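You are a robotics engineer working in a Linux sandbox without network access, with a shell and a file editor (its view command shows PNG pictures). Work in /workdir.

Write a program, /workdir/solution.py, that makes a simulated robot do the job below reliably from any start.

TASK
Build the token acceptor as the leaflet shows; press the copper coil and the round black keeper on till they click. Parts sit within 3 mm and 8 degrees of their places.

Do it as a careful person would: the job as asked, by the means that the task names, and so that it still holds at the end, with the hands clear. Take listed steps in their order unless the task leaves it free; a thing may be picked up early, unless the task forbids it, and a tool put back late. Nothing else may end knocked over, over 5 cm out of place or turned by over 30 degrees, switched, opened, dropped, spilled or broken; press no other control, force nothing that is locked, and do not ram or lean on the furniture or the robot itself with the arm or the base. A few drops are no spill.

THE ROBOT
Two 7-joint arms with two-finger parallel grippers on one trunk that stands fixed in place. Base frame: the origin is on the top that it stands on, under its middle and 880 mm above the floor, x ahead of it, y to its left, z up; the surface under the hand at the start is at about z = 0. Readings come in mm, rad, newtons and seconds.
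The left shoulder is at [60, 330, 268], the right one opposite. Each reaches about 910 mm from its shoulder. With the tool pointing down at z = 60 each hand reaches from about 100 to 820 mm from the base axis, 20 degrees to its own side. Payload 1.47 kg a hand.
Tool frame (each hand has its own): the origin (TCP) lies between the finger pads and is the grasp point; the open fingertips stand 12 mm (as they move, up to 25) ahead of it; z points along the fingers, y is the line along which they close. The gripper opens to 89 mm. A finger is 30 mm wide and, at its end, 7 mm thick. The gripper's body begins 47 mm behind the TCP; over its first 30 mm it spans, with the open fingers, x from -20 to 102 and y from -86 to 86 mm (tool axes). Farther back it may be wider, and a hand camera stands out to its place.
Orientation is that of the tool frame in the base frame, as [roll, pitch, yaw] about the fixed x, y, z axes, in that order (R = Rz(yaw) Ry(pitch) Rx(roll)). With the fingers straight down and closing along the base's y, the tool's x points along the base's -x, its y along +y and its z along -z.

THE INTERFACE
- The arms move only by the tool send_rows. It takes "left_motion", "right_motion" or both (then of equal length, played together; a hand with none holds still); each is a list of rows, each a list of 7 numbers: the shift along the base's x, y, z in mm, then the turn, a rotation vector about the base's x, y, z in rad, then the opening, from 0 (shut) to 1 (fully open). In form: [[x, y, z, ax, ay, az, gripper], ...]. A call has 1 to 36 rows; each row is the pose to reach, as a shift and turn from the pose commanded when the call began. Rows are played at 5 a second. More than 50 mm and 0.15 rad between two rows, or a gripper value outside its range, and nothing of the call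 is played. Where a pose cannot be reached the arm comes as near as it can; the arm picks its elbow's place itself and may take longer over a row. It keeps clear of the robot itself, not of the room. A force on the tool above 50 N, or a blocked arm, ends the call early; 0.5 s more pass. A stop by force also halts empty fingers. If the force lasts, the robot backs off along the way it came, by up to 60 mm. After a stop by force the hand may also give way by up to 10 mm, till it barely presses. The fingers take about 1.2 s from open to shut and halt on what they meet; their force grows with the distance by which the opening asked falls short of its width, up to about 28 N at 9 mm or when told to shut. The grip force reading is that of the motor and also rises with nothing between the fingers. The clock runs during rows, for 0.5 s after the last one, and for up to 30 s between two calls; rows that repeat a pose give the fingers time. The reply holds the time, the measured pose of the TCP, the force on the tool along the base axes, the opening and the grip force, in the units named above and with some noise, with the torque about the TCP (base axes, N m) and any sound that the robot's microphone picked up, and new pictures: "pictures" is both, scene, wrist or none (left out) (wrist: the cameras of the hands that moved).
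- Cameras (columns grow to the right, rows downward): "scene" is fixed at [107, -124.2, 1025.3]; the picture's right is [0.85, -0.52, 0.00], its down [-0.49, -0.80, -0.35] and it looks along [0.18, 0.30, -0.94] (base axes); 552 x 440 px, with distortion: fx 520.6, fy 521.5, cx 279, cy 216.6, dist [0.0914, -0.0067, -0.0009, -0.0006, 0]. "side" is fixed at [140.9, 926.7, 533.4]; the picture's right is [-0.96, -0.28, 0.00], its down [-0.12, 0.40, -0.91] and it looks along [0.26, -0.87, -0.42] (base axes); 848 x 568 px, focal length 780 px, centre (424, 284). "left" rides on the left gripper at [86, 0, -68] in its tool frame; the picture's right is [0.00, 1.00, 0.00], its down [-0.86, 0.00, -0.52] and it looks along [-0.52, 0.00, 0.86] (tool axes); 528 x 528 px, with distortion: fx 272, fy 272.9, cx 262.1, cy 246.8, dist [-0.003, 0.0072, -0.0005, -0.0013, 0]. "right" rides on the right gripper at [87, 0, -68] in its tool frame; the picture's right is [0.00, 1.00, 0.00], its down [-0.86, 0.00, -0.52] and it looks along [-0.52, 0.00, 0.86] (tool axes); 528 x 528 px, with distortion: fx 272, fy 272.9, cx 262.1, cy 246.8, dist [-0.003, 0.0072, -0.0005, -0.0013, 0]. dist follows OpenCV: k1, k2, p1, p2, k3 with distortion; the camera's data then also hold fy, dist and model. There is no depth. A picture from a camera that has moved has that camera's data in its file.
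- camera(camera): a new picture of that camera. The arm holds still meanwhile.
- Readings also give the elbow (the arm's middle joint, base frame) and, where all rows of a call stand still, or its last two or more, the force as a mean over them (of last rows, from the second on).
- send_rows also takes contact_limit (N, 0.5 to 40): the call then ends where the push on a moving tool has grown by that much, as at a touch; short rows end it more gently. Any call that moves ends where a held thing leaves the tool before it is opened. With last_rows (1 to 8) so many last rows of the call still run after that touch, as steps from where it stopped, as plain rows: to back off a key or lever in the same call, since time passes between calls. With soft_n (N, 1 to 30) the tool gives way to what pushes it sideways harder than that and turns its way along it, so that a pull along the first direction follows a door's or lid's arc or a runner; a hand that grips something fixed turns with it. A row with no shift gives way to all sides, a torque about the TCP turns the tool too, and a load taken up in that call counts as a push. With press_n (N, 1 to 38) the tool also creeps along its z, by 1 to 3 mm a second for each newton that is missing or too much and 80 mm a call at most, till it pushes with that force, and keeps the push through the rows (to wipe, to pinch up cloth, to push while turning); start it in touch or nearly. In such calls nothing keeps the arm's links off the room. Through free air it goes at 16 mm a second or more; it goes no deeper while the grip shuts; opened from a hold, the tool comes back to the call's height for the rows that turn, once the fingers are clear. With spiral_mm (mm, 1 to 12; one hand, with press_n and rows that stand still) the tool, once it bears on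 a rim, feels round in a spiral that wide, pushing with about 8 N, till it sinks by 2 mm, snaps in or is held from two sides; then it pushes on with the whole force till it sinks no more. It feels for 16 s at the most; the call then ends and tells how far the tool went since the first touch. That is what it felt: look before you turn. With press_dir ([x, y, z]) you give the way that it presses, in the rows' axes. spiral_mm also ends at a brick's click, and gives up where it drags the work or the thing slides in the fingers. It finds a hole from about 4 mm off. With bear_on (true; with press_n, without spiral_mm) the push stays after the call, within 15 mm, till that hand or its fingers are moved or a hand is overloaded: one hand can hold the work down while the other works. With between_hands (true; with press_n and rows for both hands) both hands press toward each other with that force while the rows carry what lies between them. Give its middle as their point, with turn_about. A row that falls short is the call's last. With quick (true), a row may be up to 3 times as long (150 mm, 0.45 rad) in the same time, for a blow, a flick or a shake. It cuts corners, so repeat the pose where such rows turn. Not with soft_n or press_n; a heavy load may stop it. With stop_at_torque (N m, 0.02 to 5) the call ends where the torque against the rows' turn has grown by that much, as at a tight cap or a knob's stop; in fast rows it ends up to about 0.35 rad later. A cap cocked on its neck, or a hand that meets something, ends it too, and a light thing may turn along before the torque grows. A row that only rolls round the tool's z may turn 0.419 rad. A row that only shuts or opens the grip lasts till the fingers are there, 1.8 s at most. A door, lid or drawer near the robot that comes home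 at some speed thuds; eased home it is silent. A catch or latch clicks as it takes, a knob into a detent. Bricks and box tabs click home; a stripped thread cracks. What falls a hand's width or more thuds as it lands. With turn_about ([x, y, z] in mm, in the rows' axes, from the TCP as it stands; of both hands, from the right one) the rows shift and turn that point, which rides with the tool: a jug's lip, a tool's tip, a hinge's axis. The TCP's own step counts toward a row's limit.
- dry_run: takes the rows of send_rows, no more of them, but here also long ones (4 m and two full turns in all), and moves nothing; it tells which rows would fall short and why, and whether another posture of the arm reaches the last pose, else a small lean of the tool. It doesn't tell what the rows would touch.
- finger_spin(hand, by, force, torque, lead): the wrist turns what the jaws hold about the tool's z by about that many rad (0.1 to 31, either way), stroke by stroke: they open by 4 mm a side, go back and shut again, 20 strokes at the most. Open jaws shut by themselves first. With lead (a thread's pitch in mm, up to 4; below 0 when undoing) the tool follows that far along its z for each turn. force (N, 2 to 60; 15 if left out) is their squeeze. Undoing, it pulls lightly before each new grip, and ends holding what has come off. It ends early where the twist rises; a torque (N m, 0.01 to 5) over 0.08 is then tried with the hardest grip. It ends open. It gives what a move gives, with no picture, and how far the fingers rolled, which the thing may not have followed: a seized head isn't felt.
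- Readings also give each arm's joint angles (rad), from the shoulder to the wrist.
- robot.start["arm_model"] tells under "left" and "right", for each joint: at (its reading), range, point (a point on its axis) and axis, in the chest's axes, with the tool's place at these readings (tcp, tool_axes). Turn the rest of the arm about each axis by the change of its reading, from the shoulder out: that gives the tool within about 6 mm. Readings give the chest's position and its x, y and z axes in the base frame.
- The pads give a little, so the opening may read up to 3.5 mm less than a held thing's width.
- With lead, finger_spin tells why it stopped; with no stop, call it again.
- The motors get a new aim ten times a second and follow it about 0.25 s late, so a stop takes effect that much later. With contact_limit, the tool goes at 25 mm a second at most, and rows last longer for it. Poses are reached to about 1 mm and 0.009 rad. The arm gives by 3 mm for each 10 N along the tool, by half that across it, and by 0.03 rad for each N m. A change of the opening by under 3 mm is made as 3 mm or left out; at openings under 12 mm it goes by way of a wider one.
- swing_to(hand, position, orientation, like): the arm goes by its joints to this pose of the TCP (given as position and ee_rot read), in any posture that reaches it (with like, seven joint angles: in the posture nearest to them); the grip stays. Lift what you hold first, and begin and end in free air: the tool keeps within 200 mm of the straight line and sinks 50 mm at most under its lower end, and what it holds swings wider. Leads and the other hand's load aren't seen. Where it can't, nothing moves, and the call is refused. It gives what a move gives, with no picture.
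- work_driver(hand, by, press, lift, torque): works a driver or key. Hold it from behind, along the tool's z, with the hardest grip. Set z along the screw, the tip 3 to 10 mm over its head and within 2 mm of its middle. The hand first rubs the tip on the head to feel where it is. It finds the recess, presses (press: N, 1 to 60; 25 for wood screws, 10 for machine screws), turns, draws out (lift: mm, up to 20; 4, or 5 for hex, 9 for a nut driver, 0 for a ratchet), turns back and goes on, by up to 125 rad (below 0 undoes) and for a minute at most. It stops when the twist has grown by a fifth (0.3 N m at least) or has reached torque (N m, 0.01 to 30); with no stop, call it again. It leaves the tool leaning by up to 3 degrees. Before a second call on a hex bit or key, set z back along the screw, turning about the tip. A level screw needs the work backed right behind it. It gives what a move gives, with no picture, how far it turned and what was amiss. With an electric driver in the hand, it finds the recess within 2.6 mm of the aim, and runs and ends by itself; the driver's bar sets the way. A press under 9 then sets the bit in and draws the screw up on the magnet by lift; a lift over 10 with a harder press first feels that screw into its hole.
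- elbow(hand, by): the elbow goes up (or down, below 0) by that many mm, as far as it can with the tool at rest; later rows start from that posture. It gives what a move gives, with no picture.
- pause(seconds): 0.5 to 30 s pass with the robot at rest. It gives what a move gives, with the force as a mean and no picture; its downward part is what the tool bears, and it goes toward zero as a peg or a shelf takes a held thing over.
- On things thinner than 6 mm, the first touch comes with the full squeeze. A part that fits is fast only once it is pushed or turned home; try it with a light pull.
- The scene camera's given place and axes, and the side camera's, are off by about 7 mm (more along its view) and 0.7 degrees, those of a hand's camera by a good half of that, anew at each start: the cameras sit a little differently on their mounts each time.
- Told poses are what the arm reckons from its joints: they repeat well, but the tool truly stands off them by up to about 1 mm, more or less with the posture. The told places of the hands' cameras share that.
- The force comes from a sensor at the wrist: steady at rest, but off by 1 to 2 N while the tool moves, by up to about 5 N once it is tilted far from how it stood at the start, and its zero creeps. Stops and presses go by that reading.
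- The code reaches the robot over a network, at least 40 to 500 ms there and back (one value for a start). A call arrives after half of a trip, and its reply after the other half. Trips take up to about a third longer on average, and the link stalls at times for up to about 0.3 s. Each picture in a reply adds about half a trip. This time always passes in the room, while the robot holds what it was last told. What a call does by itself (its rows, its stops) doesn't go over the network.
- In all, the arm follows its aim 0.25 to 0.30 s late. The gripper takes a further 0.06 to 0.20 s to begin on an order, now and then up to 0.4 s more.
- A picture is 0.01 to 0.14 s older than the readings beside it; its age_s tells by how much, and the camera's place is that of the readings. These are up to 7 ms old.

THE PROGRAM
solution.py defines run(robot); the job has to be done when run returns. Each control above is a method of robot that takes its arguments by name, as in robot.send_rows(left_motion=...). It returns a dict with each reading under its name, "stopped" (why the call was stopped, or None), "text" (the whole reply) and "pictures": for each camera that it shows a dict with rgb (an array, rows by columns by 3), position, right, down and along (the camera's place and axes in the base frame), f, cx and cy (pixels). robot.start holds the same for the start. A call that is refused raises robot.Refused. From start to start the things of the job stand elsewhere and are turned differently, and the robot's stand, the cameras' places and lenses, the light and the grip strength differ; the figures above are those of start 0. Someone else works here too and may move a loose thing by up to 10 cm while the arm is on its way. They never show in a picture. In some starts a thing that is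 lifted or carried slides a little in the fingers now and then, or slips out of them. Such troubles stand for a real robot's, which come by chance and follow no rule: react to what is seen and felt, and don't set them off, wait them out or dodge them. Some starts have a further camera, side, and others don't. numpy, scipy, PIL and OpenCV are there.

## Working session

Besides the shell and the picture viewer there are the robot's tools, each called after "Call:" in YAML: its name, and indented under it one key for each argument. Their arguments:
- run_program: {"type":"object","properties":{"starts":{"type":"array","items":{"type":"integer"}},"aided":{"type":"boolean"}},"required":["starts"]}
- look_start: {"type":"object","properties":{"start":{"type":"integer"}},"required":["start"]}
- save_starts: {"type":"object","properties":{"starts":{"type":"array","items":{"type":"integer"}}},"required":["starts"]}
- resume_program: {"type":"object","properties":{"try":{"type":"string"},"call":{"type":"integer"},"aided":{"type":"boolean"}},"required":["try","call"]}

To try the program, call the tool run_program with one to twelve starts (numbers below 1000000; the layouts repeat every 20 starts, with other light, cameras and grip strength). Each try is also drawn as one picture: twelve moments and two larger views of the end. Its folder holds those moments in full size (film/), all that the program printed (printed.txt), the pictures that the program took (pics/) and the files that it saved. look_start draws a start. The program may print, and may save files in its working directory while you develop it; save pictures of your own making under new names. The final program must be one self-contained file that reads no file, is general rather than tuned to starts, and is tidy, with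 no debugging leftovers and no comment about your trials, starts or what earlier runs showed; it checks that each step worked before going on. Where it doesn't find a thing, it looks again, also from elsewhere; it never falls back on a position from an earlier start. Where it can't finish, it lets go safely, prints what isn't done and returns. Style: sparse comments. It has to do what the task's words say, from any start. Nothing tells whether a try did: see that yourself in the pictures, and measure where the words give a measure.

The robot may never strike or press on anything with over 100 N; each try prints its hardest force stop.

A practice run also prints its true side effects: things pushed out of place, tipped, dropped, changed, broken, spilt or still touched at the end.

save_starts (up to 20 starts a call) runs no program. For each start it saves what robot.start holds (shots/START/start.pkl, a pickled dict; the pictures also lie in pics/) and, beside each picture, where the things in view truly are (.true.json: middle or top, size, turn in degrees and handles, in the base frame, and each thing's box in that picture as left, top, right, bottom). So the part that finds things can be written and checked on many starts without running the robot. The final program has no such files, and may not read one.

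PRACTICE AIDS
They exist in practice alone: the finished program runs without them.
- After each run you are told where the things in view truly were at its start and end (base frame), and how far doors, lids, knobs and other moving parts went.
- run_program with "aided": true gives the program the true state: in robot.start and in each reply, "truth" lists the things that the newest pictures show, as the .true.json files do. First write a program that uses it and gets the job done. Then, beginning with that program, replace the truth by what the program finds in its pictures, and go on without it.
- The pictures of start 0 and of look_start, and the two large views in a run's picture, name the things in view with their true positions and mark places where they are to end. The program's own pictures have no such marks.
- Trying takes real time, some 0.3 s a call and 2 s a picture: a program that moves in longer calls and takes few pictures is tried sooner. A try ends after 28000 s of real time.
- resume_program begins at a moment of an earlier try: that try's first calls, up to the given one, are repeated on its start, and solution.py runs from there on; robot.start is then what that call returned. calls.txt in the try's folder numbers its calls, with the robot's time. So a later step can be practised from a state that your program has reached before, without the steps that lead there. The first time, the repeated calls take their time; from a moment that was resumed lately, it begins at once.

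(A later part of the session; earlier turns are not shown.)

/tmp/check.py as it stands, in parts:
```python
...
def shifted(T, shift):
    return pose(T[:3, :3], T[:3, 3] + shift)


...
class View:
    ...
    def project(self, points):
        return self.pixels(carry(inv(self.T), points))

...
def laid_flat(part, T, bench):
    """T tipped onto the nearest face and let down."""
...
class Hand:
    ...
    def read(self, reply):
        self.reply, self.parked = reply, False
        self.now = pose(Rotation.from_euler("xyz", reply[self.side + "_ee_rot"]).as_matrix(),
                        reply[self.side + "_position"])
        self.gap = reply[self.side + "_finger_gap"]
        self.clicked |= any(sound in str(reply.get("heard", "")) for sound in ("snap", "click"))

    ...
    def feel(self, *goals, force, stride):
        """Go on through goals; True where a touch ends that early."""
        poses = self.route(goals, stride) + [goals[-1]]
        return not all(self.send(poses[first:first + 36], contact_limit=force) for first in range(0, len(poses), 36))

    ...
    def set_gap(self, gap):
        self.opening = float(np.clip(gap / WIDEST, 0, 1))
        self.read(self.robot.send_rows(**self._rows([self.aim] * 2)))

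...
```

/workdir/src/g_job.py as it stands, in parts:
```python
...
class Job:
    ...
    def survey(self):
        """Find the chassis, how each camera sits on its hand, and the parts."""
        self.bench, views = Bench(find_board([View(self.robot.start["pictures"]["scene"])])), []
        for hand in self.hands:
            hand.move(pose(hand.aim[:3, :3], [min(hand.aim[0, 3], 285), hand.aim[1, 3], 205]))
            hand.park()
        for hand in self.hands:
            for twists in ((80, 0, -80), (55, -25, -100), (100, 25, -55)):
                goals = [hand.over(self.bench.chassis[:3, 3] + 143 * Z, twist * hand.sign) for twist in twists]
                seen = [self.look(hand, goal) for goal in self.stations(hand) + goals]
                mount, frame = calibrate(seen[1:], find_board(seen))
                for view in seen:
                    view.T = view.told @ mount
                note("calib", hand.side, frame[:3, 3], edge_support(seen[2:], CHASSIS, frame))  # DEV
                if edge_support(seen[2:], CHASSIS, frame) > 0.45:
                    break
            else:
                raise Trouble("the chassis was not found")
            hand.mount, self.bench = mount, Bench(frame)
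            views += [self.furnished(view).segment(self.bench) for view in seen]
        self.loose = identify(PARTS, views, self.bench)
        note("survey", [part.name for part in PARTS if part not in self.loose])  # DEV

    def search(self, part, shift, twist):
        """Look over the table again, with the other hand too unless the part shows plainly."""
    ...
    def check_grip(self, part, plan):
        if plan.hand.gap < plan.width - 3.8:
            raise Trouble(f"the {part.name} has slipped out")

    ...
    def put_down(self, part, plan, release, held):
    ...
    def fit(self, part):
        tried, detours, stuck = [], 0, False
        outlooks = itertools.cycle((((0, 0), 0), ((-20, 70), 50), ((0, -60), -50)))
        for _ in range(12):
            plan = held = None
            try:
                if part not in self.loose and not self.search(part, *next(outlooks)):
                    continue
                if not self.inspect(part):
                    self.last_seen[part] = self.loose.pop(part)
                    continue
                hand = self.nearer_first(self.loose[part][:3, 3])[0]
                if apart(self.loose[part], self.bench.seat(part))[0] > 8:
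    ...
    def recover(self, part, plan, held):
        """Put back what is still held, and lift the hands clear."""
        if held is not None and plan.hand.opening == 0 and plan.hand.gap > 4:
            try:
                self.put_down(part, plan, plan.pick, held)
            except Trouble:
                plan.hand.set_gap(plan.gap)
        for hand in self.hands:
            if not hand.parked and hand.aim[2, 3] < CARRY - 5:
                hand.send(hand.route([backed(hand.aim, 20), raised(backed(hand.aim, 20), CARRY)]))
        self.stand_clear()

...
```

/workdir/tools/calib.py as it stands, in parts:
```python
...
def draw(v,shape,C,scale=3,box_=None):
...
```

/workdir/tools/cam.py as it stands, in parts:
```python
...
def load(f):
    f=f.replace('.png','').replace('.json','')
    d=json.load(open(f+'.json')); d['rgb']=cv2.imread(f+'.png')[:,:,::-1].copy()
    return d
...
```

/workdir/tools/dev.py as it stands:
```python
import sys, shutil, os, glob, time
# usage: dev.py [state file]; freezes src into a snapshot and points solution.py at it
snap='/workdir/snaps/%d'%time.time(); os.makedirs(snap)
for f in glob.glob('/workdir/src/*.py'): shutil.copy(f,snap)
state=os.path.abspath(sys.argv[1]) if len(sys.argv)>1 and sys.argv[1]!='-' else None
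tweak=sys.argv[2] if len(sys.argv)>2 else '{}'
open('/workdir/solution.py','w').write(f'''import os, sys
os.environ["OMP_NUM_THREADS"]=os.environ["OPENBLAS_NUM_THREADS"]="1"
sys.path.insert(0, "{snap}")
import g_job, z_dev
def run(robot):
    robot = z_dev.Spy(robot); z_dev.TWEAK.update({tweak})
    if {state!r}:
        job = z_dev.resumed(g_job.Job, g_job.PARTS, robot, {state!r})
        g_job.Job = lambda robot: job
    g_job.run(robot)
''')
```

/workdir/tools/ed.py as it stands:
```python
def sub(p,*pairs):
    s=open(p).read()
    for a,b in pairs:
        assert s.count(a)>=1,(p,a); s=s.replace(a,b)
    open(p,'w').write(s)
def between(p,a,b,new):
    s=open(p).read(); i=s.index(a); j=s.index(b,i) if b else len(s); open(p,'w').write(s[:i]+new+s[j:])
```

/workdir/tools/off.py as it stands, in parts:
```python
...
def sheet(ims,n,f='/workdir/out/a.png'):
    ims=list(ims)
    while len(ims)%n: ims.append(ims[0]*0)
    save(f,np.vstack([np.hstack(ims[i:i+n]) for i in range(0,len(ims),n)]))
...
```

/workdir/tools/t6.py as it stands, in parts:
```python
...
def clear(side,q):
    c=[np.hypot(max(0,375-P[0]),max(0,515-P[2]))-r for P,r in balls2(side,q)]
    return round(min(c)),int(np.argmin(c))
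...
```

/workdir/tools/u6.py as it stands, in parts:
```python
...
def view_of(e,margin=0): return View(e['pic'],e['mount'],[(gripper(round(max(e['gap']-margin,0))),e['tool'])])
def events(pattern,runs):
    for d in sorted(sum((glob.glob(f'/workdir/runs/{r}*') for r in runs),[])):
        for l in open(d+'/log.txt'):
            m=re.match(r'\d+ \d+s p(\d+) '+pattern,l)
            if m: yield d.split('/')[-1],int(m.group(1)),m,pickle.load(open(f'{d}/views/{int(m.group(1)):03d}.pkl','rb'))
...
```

```bash
cd /workdir; python - <<'E'
import pickle,glob
for r in (1,5,6,10,12,13):
    fs=sorted(glob.glob(f'runs/018_start{r}/views/*.pkl'))
    for f in (fs[9],fs[25]):
        print(r,pickle.load(open(f,'rb'))['truth'].get('slug magnet'))
E
```

```text
1 {'name': 'slug magnet', 'centre': [149.0, 9.0, 8.0], 'size': [16.0, 22.0, 16.0], 'yaw': 142.0, 'tilt': 0, 'foot_top_z': [0.0, 16.0]}
1 {'name': 'slug magnet', 'centre': [283.0, -76.0, 49.0], 'size': [16.0, 22.0, 16.0], 'yaw': -90.0, 'tilt': 0, 'foot_top_z': [41.0, 57.0]}
5 {'name': 'slug magnet', 'centre': [150.0, -165.0, 8.0], 'size': [16.0, 22.0, 16.0], 'yaw': 62.0, 'tilt': 90, 'foot_top_z': [0.0, 16.0]}
5 {'name': 'slug magnet', 'centre': [283.0, -76.0, 49.0], 'size': [16.0, 22.0, 16.0], 'yaw': -37.0, 'tilt': 90, 'foot_top_z': [41.0, 57.0]}
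6 {'name': 'slug magnet', 'centre': [146.0, -154.0, 11.0], 'size': [16.0, 22.0, 16.0], 'yaw': 80.0, 'tilt': 90, 'foot_top_z': [0.0, 22.0]}
6 {'name': 'slug magnet', 'centre': [283.0, 24.0, 49.0], 'size': [16.0, 22.0, 16.0], 'yaw': 90.0, 'tilt': 0, 'foot_top_z': [41.0, 57.0]}
10 {'name': 'slug magnet', 'centre': [209.0, -153.0, 8.0], 'size': [16.0, 22.0, 16.0], 'yaw': 138.0, 'tilt': 0, 'foot_top_z': [0.0, 16.0]}
10 {'name': 'slug magnet', 'centre': [283.0, 74.0, 49.0], 'size': [16.0, 22.0, 16.0], 'yaw': 90.0, 'tilt': 0, 'foot_top_z': [41.0, 57.0]}
12 {'name': 'slug magnet', 'centre': [152.0, -117.0, 8.0], 'size': [16.0, 22.0, 16.0], 'yaw': -169.0, 'tilt': 90, 'foot_top_z': [0.0, 16.0]}
12 {'name': 'slug magnet', 'centre': [283.0, -76.0, 49.0], 'size': [16.0, 22.0, 16.0], 'yaw': 145.0, 'tilt': 90, 'foot_top_z': [41.0, 57.0]}
13 {'name': 'slug magnet', 'centre': [227.0, -292.0, 11.0], 'size': [16.0, 22.0, 16.0], 'yaw': 151.0, 'tilt': 90, 'foot_top_z': [0.0, 22.0]}
13 {'name': 'slug magnet', 'centre': [283.0, -76.0, 49.0], 'size': [16.0, 22.0, 16.0], 'yaw': -40.0, 'tilt': 90, 'foot_top_z': [41.0, 57.0]}
```

```bash
cd /workdir/tools; cat > u15.py <<'E'
from u6 import *
ims=[]
for run in ('018_start1','018_start10','018_start5','018_start12'):
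    for _,n,m,e in events(r'(inspect slug magnet [\d.]+|pregrasp)',[run]):
        if 'slug magnet' in e['seated'] or not _==run: continue
        for k in ((n-1,n) if 'insp' in m.group(1) else (n,)):
            x=pickle.load(open(f'/workdir/runs/{run}/views/{k:03d}.pkl','rb')); v=view_of(x); c=v.project(np.array(e['truth']['slug magnet']['centre']))
            v.rgb=np.clip(255*(v.rgb/130)**0.8,0,255)
            if len(ims)<3*(1+('018_start1','018_start10','018_start5','018_start12').index(run)): ims.append(draw(v,[],(c[0]-40,c[1]-40,c[0]+40,c[1]+40),4))
sheet(ims,6)
E
python u15.py
```

```text
Traceback (most recent call last):
  File "/workdir/tools/u15.py", line 10, in <module>
    sheet(ims,6)
    ~~~~~^^^^^^^
  File "/workdir/tools/off.py", line 22, in sheet
    save(f,np.vstack([np.hstack(ims[i:i+n]) for i in range(0,len(ims),n)]))
                      ~~~~~~~~~^^^^^^^^^^^^
ValueError: all the input array dimensions except for the concatenation axis must match exactly, but along dimension 0, the array at index 0 has size 320 and the array at index 5 has size 319
```

View /workdir/out/a.png

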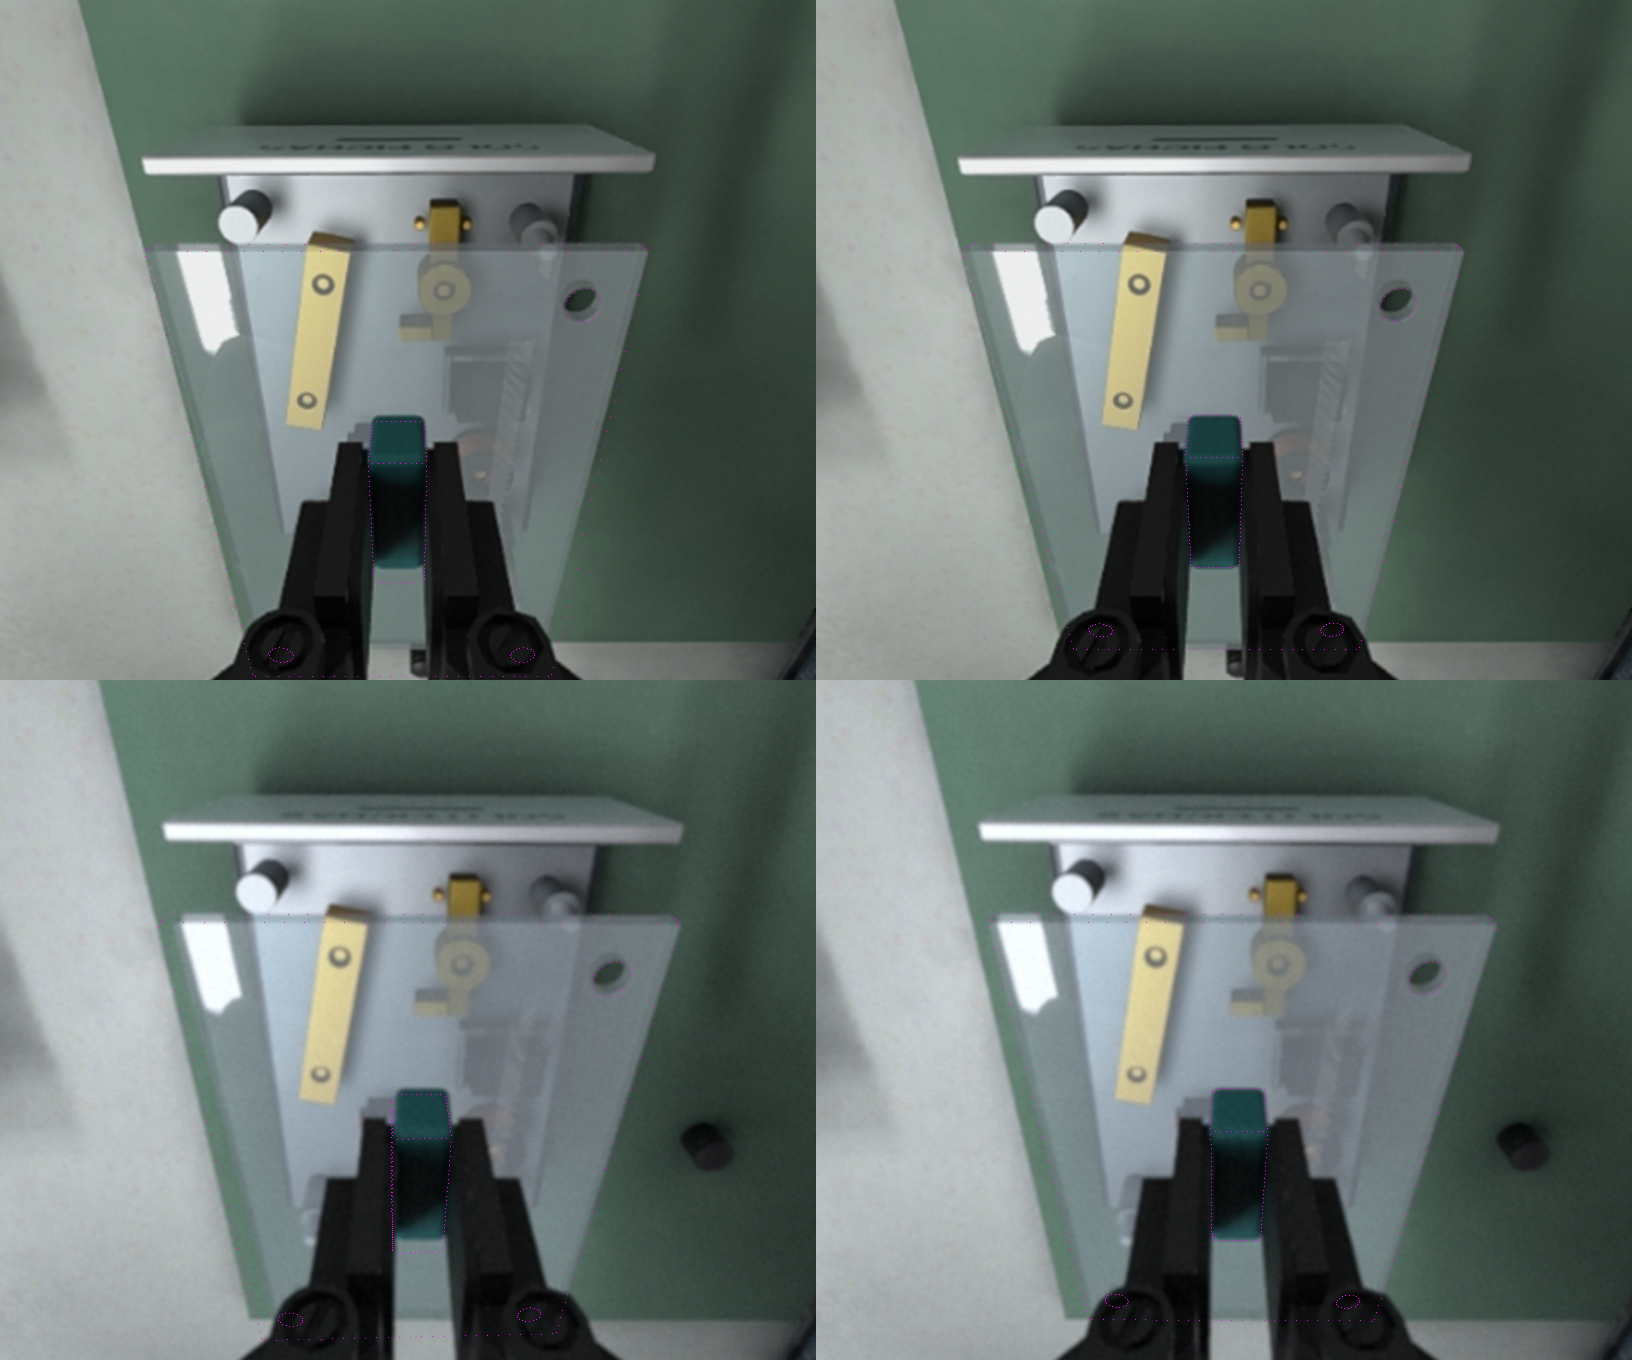

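```bash
cd /workdir/tools; sed -i "s/c=v.project(np.array(e\['truth'\]\['slug magnet'\]\['centre'\]))/c=v.project(np.array(e['truth']['slug magnet']['centre'])).round()/" u15.py; python u15.py
```

```text
(no output)
```

View /workdir/out/a.png

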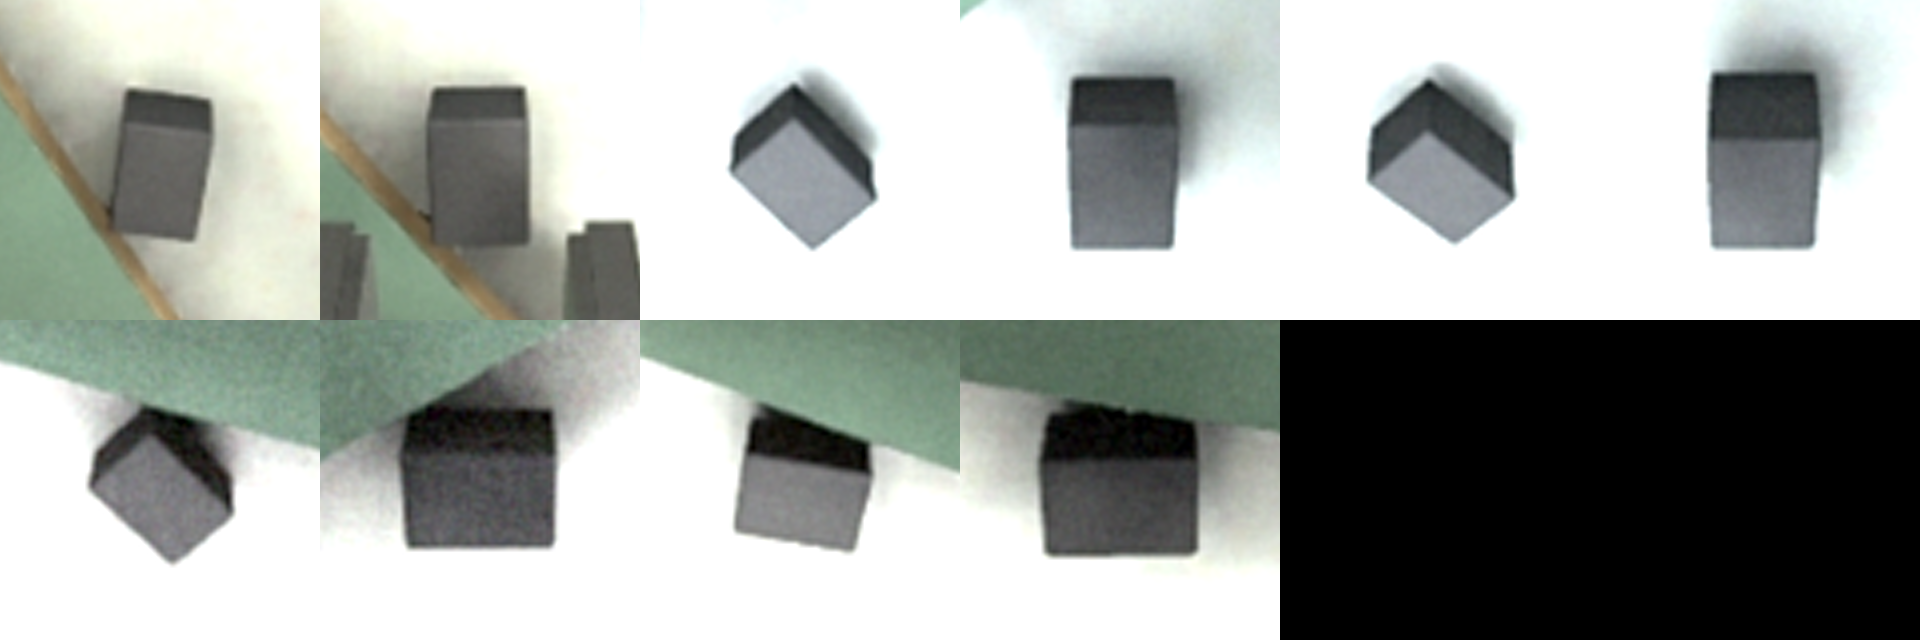

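```bash
cd /workdir; python - <<'E'
import sys; sys.path.insert(0,'tools')
from ed import *
sub('src/g_job.py',
 ('''        """Put back what is still held, and lift the hands clear."""
        if held is not None and plan.hand.opening == 0 and plan.hand.gap > 4:
            try:
                self.put_down(part, plan, plan.pick, held)
            except Trouble:
                plan.hand.set_gap(plan.gap)
''','''        """Put back what is still held, or note where it fell, and lift the hands clear."""
        if held is not None and plan.hand.opening == 0:
            try:
                if not plan.hand.reply["stopped"]:
                    self.check_grip(part, plan)
                else:
                    plan.hand.set_gap(0)
                    self.check_grip(part, plan)
                self.put_down(part, plan, plan.pick, held)
            except Trouble:
                self.loose[part] = laid_flat(part, plan.hand.now @ held, self.bench)
                plan.hand.set_gap(plan.gap)
'''),
 ('''                if not plan.hand.reply["stopped"]:
                    self.check_grip(part, plan)
                else:
                    plan.hand.set_gap(0)
                    self.check_grip(part, plan)
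''','''                plan.hand.set_gap(0)
                self.check_grip(part, plan)
'''),
 ('for _ in range(12):\n            plan = held = None','for _ in range(24):\n            plan = held = None'))
E
python - <<'E'
import re
for r in ('018_start10','018_start6'):
  t=open(f'/workdir/runs/{r}/texts.txt').read()
  for blk in t.split('--- ')[1:]:
    if 'left the tool' in blk: print([l for l in blk.splitlines() if re.search('position|finger_gap|heard|^t:',l) and 'chest' not in l])
E
```

```text
['t: 432.3', 'left_position: [279.5, 480.1, 150.4]', 'left_finger_gap: 0.0', 'right_position: [321.1, -129.8, 135.2]', 'right_finger_gap: 0.0']
['t: 506.9', 'left_position: [279.5, 480.2, 150.4]', 'left_finger_gap: 0.0', 'right_position: [300.0, -87.2, 135.2]', 'right_finger_gap: 0.0']
['t: 668.1', 'left_position: [279.5, 480.2, 150.3]', 'left_finger_gap: 0.0', 'right_position: [236.8, -76.1, 104.8]', 'right_finger_gap: 0.0']
['t: 796.2', 'left_position: [280.0, 480.2, 150.3]', 'left_finger_gap: 19.6', 'right_position: [413.5, -8.2, 132.9]', 'right_finger_gap: 0.0']
['t: 189.3', 'left_position: [263.2, 129.0, 134.9]', 'left_finger_gap: 0.0', 'right_position: [280.4, -480.4, 149.9]', 'right_finger_gap: 25.9']
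```

```bash
cd /workdir; python - <<'E'
import sys; sys.path.insert(0,'tools')
from ed import *
between('src/g_job.py','        if held is not None and plan.hand.opening == 0:','        for hand in self.hands:\n            if not hand.parked and hand.aim','''        if held is not None and plan.hand.opening == 0:
            hand = plan.hand
            try:
                self.check_grip(part, plan)
                self.put_down(part, plan, plan.pick, held)
            except Trouble:
                if hand.gap > 4:
                    hand.feel(shifted(hand.aim, -TRAVEL * Z), force=4, stride=4)
                self.loose[part] = laid_flat(part, hand.now @ held, self.bench)
                hand.set_gap(plan.gap)
''')
E
python tools/dev.py - "{'drop':{'*':(0.6,1.0)}}"
```

```text
(no output)
```

Call:
run_program:
  starts: [15,16,17,18]
  aided: true

```text
start 15: the program ran to its end; ended at 1810 s after 826 calls; force stops 0; side effects: none; picture: runs/019_start15/film.png
truly, at the start (base frame, mm): token rail middle [146.0, 166.0, 6.0], turned 101.0 degrees; slug magnet middle [207.0, 266.0, 20.0], turned -99.0 degrees; weighing rocker middle [385.0, 339.0, 7.0], turned 144.0 degrees; credit switch middle [266.0, -24.0, 18.0], turned -55.0 degrees; gate plate middle [412.0, 30.0, 22.0], turned -94.0 degrees; return lever middle [426.0, 166.0, 18.0], turned -55.0 degrees; lockout coil middle [403.0, 290.0, 20.0], turned -173.0 degrees; lever keeper middle [334.0, -4.0, 20.0], turned -123.0 degrees; order card middle [445.0, 140.0, 541.0], turned -180.0 degrees; sponge middle [454.0, 47.0, 556.0]; token acceptor chassis middle [255.0, 122.0, 49.0], turned -90.0 degrees; token acceptor work board middle [320.0, 120.0, 6.0], turned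 -90.0 degrees; counter zero key middle [492.0, -88.0, 33.0], slid to -0.0 (shut 0.0, open 3.0); token counter weighing pan middle [570.0, -70.0, 85.0], slid to 0.0 (shut -2.0, open 24.0); token counter switch middle [485.0, -123.0, 29.0], turned to -0.0 degrees (shut 0.0, open 40.0); folded tea towel middle [535.0, -150.0, 548.0], turned -89.0 degrees
truly, at the end (base frame, mm): token rail middle [229.0, 142.0, 47.0], turned 77.0 degrees; slug magnet middle [283.0, 124.0, 49.0], turned -90.0 degrees; weighing rocker middle [264.0, 162.0, 48.0], turned -90.0 degrees; credit switch middle [245.0, 86.0, 47.0], turned -90.0 degrees; gate plate middle [255.0, 120.0, 69.0], turned -90.0 degrees; return lever middle [254.0, 53.0, 69.0], turned -90.0 degrees; lockout coil middle [282.0, 92.0, 49.0], turned 111.0 degrees; lever keeper middle [291.0, 64.0, 84.0], turned -134.0 degrees; wash card middle [230.0, -430.0, 1.0], turned -175.0 degrees; wash card middle [360.0, -420.0, 1.0], turned -98.0 degrees; ticket printer switch middle [460.0, -412.0, 78.0], turned to 40.0 degrees (shut 0.0, open 40.0); print key middle [502.0, -370.0, 98.0], slid to -0.0 (shut 0.0, open 3.0); laundry scale middle [440.0, -680.0, 47.0], turned -90.0 degrees; sealer time dial middle [526.0, 630.0, 27.0], turned to -0.0 degrees (shut 0.0, open 180.0); ticket printer lid middle [577.0, -370.0, 101.0], turned to -0.0 degrees (shut 0.0, open 100.0); cloth napkin middle [82.0, -702.0, 1.0], its own corners [[-87.0, -544.0, 1.0], [-75.0, -848.0, 3.0], [232.0, -849.0, 1.0], [221.0, -545.0, 1.0]], 100% lying open
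truly, parts that move: counter zero key slides from 0 (shut) to 3 (open) mm: -0 at the start, -0 to -0 on the way, -0 at the end; token counter weighing pan slides from -2 (shut) to 24 (open) mm: 0 at the start, -0.2 to 0 on the way, -0 at the end; token counter switch turns from 0 (shut) to 40 (open) degrees: -0 at the start, -0 to -0 on the way, -0 at the end; sealer time dial turns from 0 (shut) to 180 (open) degrees: -0 at the start, -0 to -0 on the way, -0 at the end; ticket printer switch turns from 0 (shut) to 40 (open) degrees: 40 at the start, 40 to 40 on the way, 40 at the end; print key slides from 0 (shut) to 3 (open) mm: -0 at the start, -0 to -0 on the way, -0 at the end; ticket printer lid turns from 0 (shut) to 100 (open) degrees: -0 at the start, -0 to -0 on the way, -0 at the end
Stopped: the lever keeper could not be fitted. Not fitted: lever keeper

start 16: the program ran to its end; ended at 542 s after 207 calls; force stops 0; side effects: none; picture: runs/019_start16/film.png
truly, at the start (base frame, mm): token rail middle [215.0, 35.0, 18.0], turned -169.0 degrees; slug magnet middle [249.0, -212.0, 20.0], turned 47.0 degrees; weighing rocker middle [377.0, 123.0, 10.0], turned -5.0 degrees; credit switch middle [273.0, -263.0, 18.0], turned -9.0 degrees; gate plate middle [412.0, -170.0, 22.0], turned -94.0 degrees; return lever middle [412.0, -53.0, 18.0], turned -71.0 degrees; lockout coil middle [330.0, 102.0, 20.0], turned -166.0 degrees; lever keeper middle [295.0, -198.0, 20.0], turned -15.0 degrees; token acceptor chassis middle [255.0, -78.0, 49.0], turned -90.0 degrees; order card middle [444.0, -70.0, 541.0], turned 178.0 degrees; token acceptor work board middle [320.0, -80.0, 6.0], turned -90.0 degrees; sponge middle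 [453.0, -176.0, 556.0]; token acceptor leaflet middle [588.0, 92.0, 133.0], turned -90.0 degrees; counter zero key middle [492.0, -288.0, 33.0], slid to -0.0 (shut 0.0, open 3.0); token counter weighing pan middle [570.0, -270.0, 85.0], slid to 0.0 (shut -2.0, open 24.0); ink pad middle [603.0, -175.0, 548.0], turned -88.0 degrees
truly, at the end (base frame, mm): token rail middle [215.0, 35.0, 18.0], turned -169.0 degrees; slug magnet middle [283.0, -76.0, 49.0], turned 90.0 degrees; weighing rocker middle [275.0, -27.0, 56.0], turned -120.0 degrees; credit switch middle [273.0, -263.0, 18.0], turned -9.0 degrees; gate plate middle [412.0, -170.0, 22.0], turned -94.0 degrees; return lever middle [412.0, -53.0, 18.0], turned -71.0 degrees; lockout coil middle [330.0, 102.0, 20.0], turned -166.0 degrees; lever keeper middle [295.0, -198.0, 20.0], turned -15.0 degrees; weighing tray middle [230.0, 620.0, 6.0], turned -90.0 degrees; wash card middle [230.0, -630.0, 1.0], turned -175.0 degrees; wash card middle [360.0, -620.0, 1.0], turned -98.0 degrees; ticket printer switch middle [460.0, -612.0, 78.0], turned to 40.0 degrees (shut 0.0, open 40.0); print key middle [502.0, -570.0, 98.0], slid to -0.0 (shut 0.0, open 3.0); sealer time dial middle [526.0, 430.0, 27.0], turned to -0.0 degrees (shut 0.0, open 180.0); token counter switch middle [485.0, -323.0, 29.0], turned to -0.0 degrees (shut 0.0, open 40.0); counter zero key middle [492.0, -288.0, 33.0], slid to -0.0 (shut 0.0, open 3.0)
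truly, parts that move: counter zero key slides from 0 (shut) to 3 (open) mm: -0 at the start, -0 to -0 on the way, -0 at the end; token counter weighing pan slides from -2 (shut) to 24 (open) mm: 0 at the start, 0 to 0 on the way, 0 at the end; sealer time dial turns from 0 (shut) to 180 (open) degrees: -0 at the start, -0 to -0 on the way, -0 at the end; sealer arm turns from 0 (shut) to 20 (open) degrees: -0 at the start, -0 to -0 on the way, -0 at the end; token counter switch turns from 0 (shut) to 40 (open) degrees: -0 at the start, -0 to -0 on the way, -0 at the end; ticket printer switch turns from 0 (shut) to 40 (open) degrees: 40 at the start, 40 to 40 on the way, 40 at the end; print key slides from 0 (shut) to 3 (open) mm: -0 at the start, -0 to -0 on the way, -0 at the end; ticket printer lid turns from 0 (shut) to 100 (open) degrees: -0 at the start, -0 to -0 on the way, -0 at the end
Stopped: the weighing rocker could not be fitted. Not fitted: weighing rocker, token rail, lockout coil, credit switch, gate plate, return lever, lever keeper

start 17: the program ran to its end; ended at 1031 s after 453 calls; force stops 0; side effects: none; picture: runs/019_start17/film.png
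truly, at the start (base frame, mm): token rail middle [208.0, -153.0, 18.0], turned 142.0 degrees; slug magnet middle [295.0, -270.0, 8.0], turned 94.0 degrees; weighing rocker middle [345.0, 212.0, 7.0], turned 43.0 degrees; credit switch middle [288.0, -229.0, 13.0], turned -49.0 degrees; gate plate middle [398.0, -173.0, 22.0], turned 81.0 degrees; return lever middle [426.0, 65.0, 18.0], turned 48.0 degrees; lockout coil middle [399.0, 147.0, 20.0], turned -17.0 degrees; lever keeper middle [471.0, -29.0, 20.0], turned 94.0 degrees; token acceptor chassis middle [255.0, -28.0, 49.0], turned -90.0 degrees; token acceptor work board middle [320.0, -30.0, 6.0], turned -90.0 degrees; token acceptor leaflet middle [597.0, 131.0, 133.0], turned -90.0 degrees; counter zero key middle [492.0, -238.0, 33.0], slid to -0.0 (shut 0.0, open 3.0); token counter weighing pan middle [570.0, -220.0, 85.0], slid to 0.0 (shut -2.0, open 24.0); token counter switch middle [485.0, -273.0, 29.0], turned to -0.0 degrees (shut 0.0, open 40.0)
truly, at the end (base frame, mm): token rail middle [229.0, -8.0, 47.0], turned -102.0 degrees; slug magnet middle [283.0, -26.0, 49.0], turned 91.0 degrees; weighing rocker middle [264.0, 12.0, 48.0], turned -94.0 degrees; credit switch middle [288.0, -229.0, 13.0], turned -49.0 degrees; gate plate middle [398.0, -173.0, 22.0], turned 81.0 degrees; return lever middle [426.0, 65.0, 18.0], turned 48.0 degrees; lockout coil middle [487.0, 32.0, 8.0], turned 42.0 degrees; lever keeper middle [471.0, -29.0, 20.0], turned 94.0 degrees; wash card middle [230.0, -580.0, 1.0], turned -175.0 degrees; wash card middle [360.0, -570.0, 1.0], turned -98.0 degrees; ticket printer switch middle [460.0, -562.0, 78.0], turned to 40.0 degrees (shut 0.0, open 40.0);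 print key middle [502.0, -520.0, 98.0], slid to -0.0 (shut 0.0, open 3.0); ticket printer lid middle [577.0, -520.0, 101.0], turned to -0.0 degrees (shut 0.0, open 100.0); token counter switch middle [485.0, -273.0, 29.0], turned to -0.0 degrees (shut 0.0, open 40.0); counter zero key middle [492.0, -238.0, 33.0], slid to -0.0 (shut 0.0, open 3.0); token counter weighing pan middle [570.0, -220.0, 85.0], slid to 0.0 (shut -2.0, open 24.0)
truly, parts that move: counter zero key slides from 0 (shut) to 3 (open) mm: -0 at the start, -0 to -0 on the way, -0 at the end; token counter weighing pan slides from -2 (shut) to 24 (open) mm: 0 at the start, 0 to 0 on the way, 0 at the end; token counter switch turns from 0 (shut) to 40 (open) degrees: -0 at the start, -0 to -0 on the way, -0 at the end; sealer time dial turns from 0 (shut) to 180 (open) degrees: 0 at the start, 0 to 0 on the way, 0 at the end; sealer arm turns from 0 (shut) to 20 (open) degrees: -0 at the start, -0 to -0 on the way, -0 at the end; ticket printer switch turns from 0 (shut) to 40 (open) degrees: 40 at the start, 40 to 40 on the way, 40 at the end; print key slides from 0 (shut) to 3 (open) mm: -0 at the start, -0 to -0 on the way, -0 at the end; ticket printer lid turns from 0 (shut) to 100 (open) degrees: -0 at the start, -0 to -0 on the way, -0 at the end
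Stopped: the lockout coil could not be fitted. Not fitted: lockout coil, credit switch, gate plate, return lever, lever keeper

start 18: the program ran to its end; ended at 1159 s after 410 calls; force stops 0; side effects: none; picture: runs/019_start18/film.png
truly, at the start (base frame, mm): token rail middle [152.0, -5.0, 14.0], turned 55.0 degrees; slug magnet middle [175.0, -215.0, 20.0], turned -146.0 degrees; weighing rocker middle [323.0, 136.0, 10.0], turned -28.0 degrees; credit switch middle [271.0, -196.0, 18.0], turned -129.0 degrees; gate plate middle [412.0, -170.0, 22.0], turned -94.0 degrees; return lever middle [381.0, -40.0, 18.0], turned -149.0 degrees; lockout coil middle [274.0, 134.0, 8.0], turned 52.0 degrees; lever keeper middle [339.0, -151.0, 20.0], turned -6.0 degrees; order card middle [445.0, -60.0, 541.0], turned -180.0 degrees; bag of socks middle [550.0, 113.0, 549.0]; token acceptor chassis middle [255.0, -78.0, 49.0], turned -90.0 degrees; ink pad middle [605.0, -185.0, 548.0], turned -90.0 degrees; clothes peg jaw middle [574.0, -30.0, 549.0], turned to -0.0 degrees (shut 0.0, open 16.0); clothes peg middle [581.0, -34.0, 549.0], turned -91.0 degrees; clothes peg jaw middle [595.0, -31.0, 549.0], turned to -0.0 degrees (shut 0.0, open 16.0); token acceptor work board middle [320.0, -80.0, 6.0], turned -90.0 degrees
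truly, at the end (base frame, mm): token rail middle [229.0, -57.0, 47.0], turned 78.0 degrees; slug magnet middle [283.0, -76.0, 49.0], turned -89.0 degrees; weighing rocker middle [265.0, -38.0, 48.0], turned -84.0 degrees; credit switch middle [245.0, -114.0, 47.0], turned -91.0 degrees; gate plate middle [317.0, -129.0, 58.0], turned -105.0 degrees; return lever middle [381.0, -40.0, 18.0], turned -149.0 degrees; lockout coil middle [282.0, -108.0, 49.0], turned 65.0 degrees; lever keeper middle [339.0, -151.0, 20.0], turned -6.0 degrees; weighing tray middle [230.0, 620.0, 6.0], turned -90.0 degrees; wash card middle [230.0, -630.0, 1.0], turned -175.0 degrees; wash card middle [360.0, -620.0, 1.0], turned -98.0 degrees; ticket printer switch middle [460.0, -612.0, 78.0], turned to 40.0 degrees (shut 0.0, open 40.0); print key middle [502.0, -570.0, 98.0], slid to -0.0 (shut 0.0, open 3.0); sealer time dial middle [526.0, 430.0, 27.0], turned to -0.0 degrees (shut 0.0, open 180.0); token counter switch middle [485.0, -323.0, 29.0], turned to -0.0 degrees (shut 0.0, open 40.0); counter zero key middle [492.0, -288.0, 33.0], slid to -0.0 (shut 0.0, open 3.0)
truly, parts that move: clothes peg jaw turns from 0 (shut) to 16 (open) degrees: -0 at the start, -0 to -0 on the way, -0 at the end; clothes peg jaw turns from 0 (shut) to 16 (open) degrees: -0 at the start, -0 to -0 on the way, -0 at the end; sealer time dial turns from 0 (shut) to 180 (open) degrees: -0 at the start, -0 to -0 on the way, -0 at the end; sealer arm turns from 0 (shut) to 20 (open) degrees: -0 at the start, -0 to -0 on the way, -0 at the end; clothes peg jaw turns from 0 (shut) to 16 (open) degrees: -0 at the start, -0 to -0 on the way, -0 at the end; counter zero key slides from 0 (shut) to 3 (open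) mm: -0 at the start, -0 to -0 on the way, -0 at the end; token counter switch turns from 0 (shut) to 40 (open) degrees: -0 at the start, -0 to -0 on the way, -0 at the end; token counter weighing pan slides from -2 (shut) to 24 (open) mm: 0 at the start, 0 to 0 on the way, 0 at the end
Stopped: the gate plate could not be fitted. Not fitted: gate plate, return lever, lever keeper
```

```bash
cd /workdir; cat > tools/big.py <<'E'
import sys,re,glob
# the trouble-related lines of a run, repeats folded
for d in sorted(sum((glob.glob(f'/workdir/runs/{a}') for a in sys.argv[1:]),[])):
    print('==',d.split('/')[-1]); seen={}
    for l in open(d+'/log.txt').read().splitlines():
        w=l.split(' ',3)[3]
        if w.startswith(('TROUBLE','REFUSED','UNSEATED','search','unreachable','inspect','plan','press 38')) or w.startswith('seated') and float(w.split()[3])<0.55:
            key=re.sub(r'-?\d+\.\d*','',w).replace(' ',''); seen[key]=seen.get(key,0)+1
            if seen[key]<=4: print(l[:135].replace('the commanded pose is now','').replace('the right arm did not get there','').replace('the left arm did not get there',''))
    print({k[:40]:v for k,v in seen.items() if v>4})
E
python tools/big.py 019_start15 019_start16
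```

```text
== 019_start15
31 88s p12 inspect slug magnet 0.89 ([207.28 265.87  20.14] [0. 0. 1.])
32 88s p12 plan slug magnet True 5.28 left 16 31.00 14.81 12.00 42.72 12.05 [ 8.    0.   25.99]
37 105s p13 TROUBLE (dropped on purpose) slug magnet [281.2 124.4 135.3]
39 108s p13 TROUBLE dropped
46 121s p15 inspect slug magnet 0.76 ([284.01 124.18  49.31] [-0.04 -0.03  1.  ])
51 132s p17 inspect weighing rocker 0.99 ([382.24 338.37   7.1 ] [-0. -0.  1.])
52 132s p17 plan weighing rocker True 8.29 left 15 24.00 -45.65 0.06 120.64 0.00 [-2.   -0.74 24.48]
57 149s p18 TROUBLE (dropped on purpose) weighing rocker [309.7 225.4 135. ]
59 152s p18 TROUBLE dropped
67 168s p20 inspect weighing rocker 0.94 ([307.98 223.63  19.21] [-0. -0.  1.])
68 168s p20 plan weighing rocker True 7.75 left 15 30.00 59.57 0.04 120.27 0.00 [-4.   -0.74 24.48]
91 226s p25 inspect token rail 0.93 ([146.15 165.82   5.86] [0. 1. 0.])
92 226s p25 plan token rail False 20.40 left 62 77.00 -103.84 0.01 -91.77 59.00 [-10.     0.    16.86]
106 271s p28 inspect token rail 1.03 ([351.04 409.22   6.09] [0. 0. 1.])
107 271s p28 plan token rail True 1.43 left 12 27.00 -0.66 0.10 -54.04 0.00 [ 0.   -0.   21.42]
113 291s p29 TROUBLE (dropped on purpose) token rail [228.6 142.2 127.6]
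115 294s p29 TROUBLE dropped
122 308s p31 inspect token rail 0.96 ([229.23 141.78  46.84] [-0. -0.  1.])
127 320s p33 inspect lockout coil 0.92 ([402.92 290.17  19.23] [ 0. -0.  1.])
128 320s p33 plan lockout coil True 1.62 left 22 37.00 6.63 0.03 -43.08 0.00 [-0.    0.   19.96]
134 341s p34 TROUBLE (dropped on purpose) lockout coil [282.5  91.5 113.2]
136 344s p34 TROUBLE dropped
144 360s p36 inspect lockout coil 0.80 ([282.83  91.82  49.93] [0.08 0.   1.  ])
157 390s p38 inspect credit switch 1.01 ([265.56 -19.78  17.88] [0. 0. 1.])
158 390s p38 plan credit switch True 2.21 right 16 31.00 69.67 0.05 24.37 0.00 [10.    0.   21.49]
164 410s p39 TROUBLE (dropped on purpose) credit switch [246.1  80.3 134.8]
173 428s p41 inspect credit switch 0.85 ([246.31  90.1   47.25] [-0.  0.  1.])
182 442s p48 inspect gate plate 0.83 ([412.43  30.15  12.32] [-0.  0.  1.])
183 442s p48 plan gate plate True 0.73 left 12 27.00 -54.83 0.12 -44.74 0.00 [-0.   -0.   19.92]
185 450s p49 TROUBLE the gate plate is not where it was
192 465s p51 inspect gate plate gone
200 477s p55 search gate plate left [410.53   0.15  11.96]
204 486s p57 inspect gate plate 0.83 ([410.49  -0.5   12.57] [-0.  0.  1.])
206 494s p57 plan gate plate True 0.65 right 12 27.00 42.97 0.11 22.89 0.00 [ 0.   -0.   19.92]
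212 510s p58 TROUBLE (dropped on purpose) gate plate [255.4 133.4 134.7]
221 528s p60 inspect gate plate 0.71 ([255.83 119.63  59.81] [-0.01  0.01  1.  ])
226 544s p62 inspect return lever 0.93 ([420.78 176.32  17.34] [0. 0. 1.])
227 544s p62 plan return lever True 2.35 left 14 29.00 57.51 0.14 52.89 0.00 [-10.     3.83  21.97]
233 565s p63 TROUBLE (dropped on purpose) return lever [260.5  64.8 135. ]
242 582s p65 inspect return lever gone
250 594s p69 search return lever left [288.98  10.98  17.78]
255 606s p71 inspect return lever 0.91 ([288.69  11.33  17.53] [ 0. -0. -1.])
256 606s p71 plan return lever False 44.70 left 14 29.00 54.43 24.00 -68.84 59.00 [-2.   -3.83 28.47]
271 651s p74 inspect return lever 0.93 ([347.78 418.35  45.2 ] [1. 0. 0.])
272 651s p74 plan return lever False 5.42 left 14 29.00 -60.55 24.00 -67.42 59.00 [-8.   -3.83 22.97]
287 695s p77 inspect return lever 0.90 ([345.55 421.73   5.5 ] [-0. -0.  1.])
288 695s p77 plan return lever True 3.60 left 14 29.00 112.97 0.19 52.89 0.00 [-10.     3.83  21.97]
327 785s p86 inspect lever keeper 0.87 ([334.56  -3.7   20.05] [ 0. -0.  1.])
328 785s p86 plan lever keeper True 1.62 right 16 31.00 10.06 0.01 0.38 0.00 [ 0.   -0.   19.99]
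333 803s p87 TROUBLE (dropped on purpose) lever keeper [290.7  64.7 124.1]
342 821s p89 inspect lever keeper gone
350 832s p93 search lever keeper left False
359 851s p97 search lever keeper right [ 483.19 -132.49    7.85]
364 866s p99 inspect lever keeper 0.37 ([ 480.04 -131.15    9.94] [-0.14  0.96  0.23])
366 872s p100 inspect lever keeper 0.33 ([ 483.   -122.29   27.08] [-0.37  0.25  0.89])
369 881s p101 inspect lever keeper 0.31 ([ 480.35 -109.33    7.22] [-0.09  0.88  0.47])
381 909s p106 search lever keeper right False
390 925s p110 search lever keeper left False
399 941s p114 search lever keeper right False
408 957s p118 search lever keeper left False
417 974s p122 search lever keeper right False
426 991s p126 search lever keeper left [ 483.75 -132.82    7.84]
434 1016s p129 inspect lever keeper gone
443 1032s p133 search lever keeper right False
452 1047s p137 search lever keeper left False
488 1112s p153 search lever keeper left [ 484.73 -133.16    7.86]
496 1137s p156 inspect lever keeper gone
550 1234s p180 search lever keeper left [ 484.4  -132.84    7.83]
618 1376s p209 search lever keeper left [ 482.86 -132.85    7.83]
694 1541s p241 inspect lever keeper gone
{'TROUBLEdropped': 8, 'inspectleverkeeper([][])': 21, 'inspectleverkeepergone': 5, 'searchleverkeeperleftFalse': 15, 'searchleverkeeperrightFalse': 21, 'searchleverkeeperleft[]': 7}
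== 019_start16
30 79s p12 inspect slug magnet 0.92 ([ 248.64 -211.83   20.48] [-0. -0.  1.])
31 79s p12 plan slug magnet True 1.85 right 22 37.00 14.60 0.07 41.09 0.00 [ 0.    0.   24.96]
36 94s p13 TROUBLE (dropped on purpose) slug magnet [280.8 -85.3 134.6]
38 98s p13 TROUBLE dropped
45 110s p15 inspect slug magnet 0.83 ([278.88 -82.81  55.72] [-0.01 -0.01  1.  ])
46 110s p15 plan slug magnet True 1.73 right 16 31.00 -52.31 0.95 -48.91 0.00 [ 0.    0.   24.99]
69 157s p21 inspect weighing rocker 0.79 ([378.98 122.6    7.11] [ 0.16 -0.99  0.01])
70 157s p21 plan weighing rocker False 21.10 left 40 55.00 117.87 9.10 -67.54 59.00 [-8.    1.73 22.37]
86 207s p24 inspect weighing rocker 1.03 ([351.03 176.8    6.77] [-0. -0.  1.])
87 207s p24 plan weighing rocker True 7.60 left 15 30.00 21.81 0.09 142.48 0.00 [-2.   -0.74 24.48]
92 225s p25 TROUBLE (dropped on purpose) weighing rocker [269.8 -30.1 134.6]
94 228s p25 TROUBLE dropped
101 241s p27 inspect weighing rocker 0.85 ([276.4  -29.98  56.21] [ 0.37 -0.07  0.93])
101 241s p27 TROUBLE no way was found to take the weighing rocker
106 255s p29 inspect weighing rocker 0.85 ([276.53 -29.89  55.95] [ 0.37 -0.07  0.93])
106 255s p29 TROUBLE no way was found to take the weighing rocker
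111 269s p31 TROUBLE no way was found to take the weighing rocker
116 284s p33 TROUBLE no way was found to take the weighing rocker
{'inspectweighingrocker([][])': 24, 'TROUBLEnowaywasfoundtotaketheweighingroc': 22}
```

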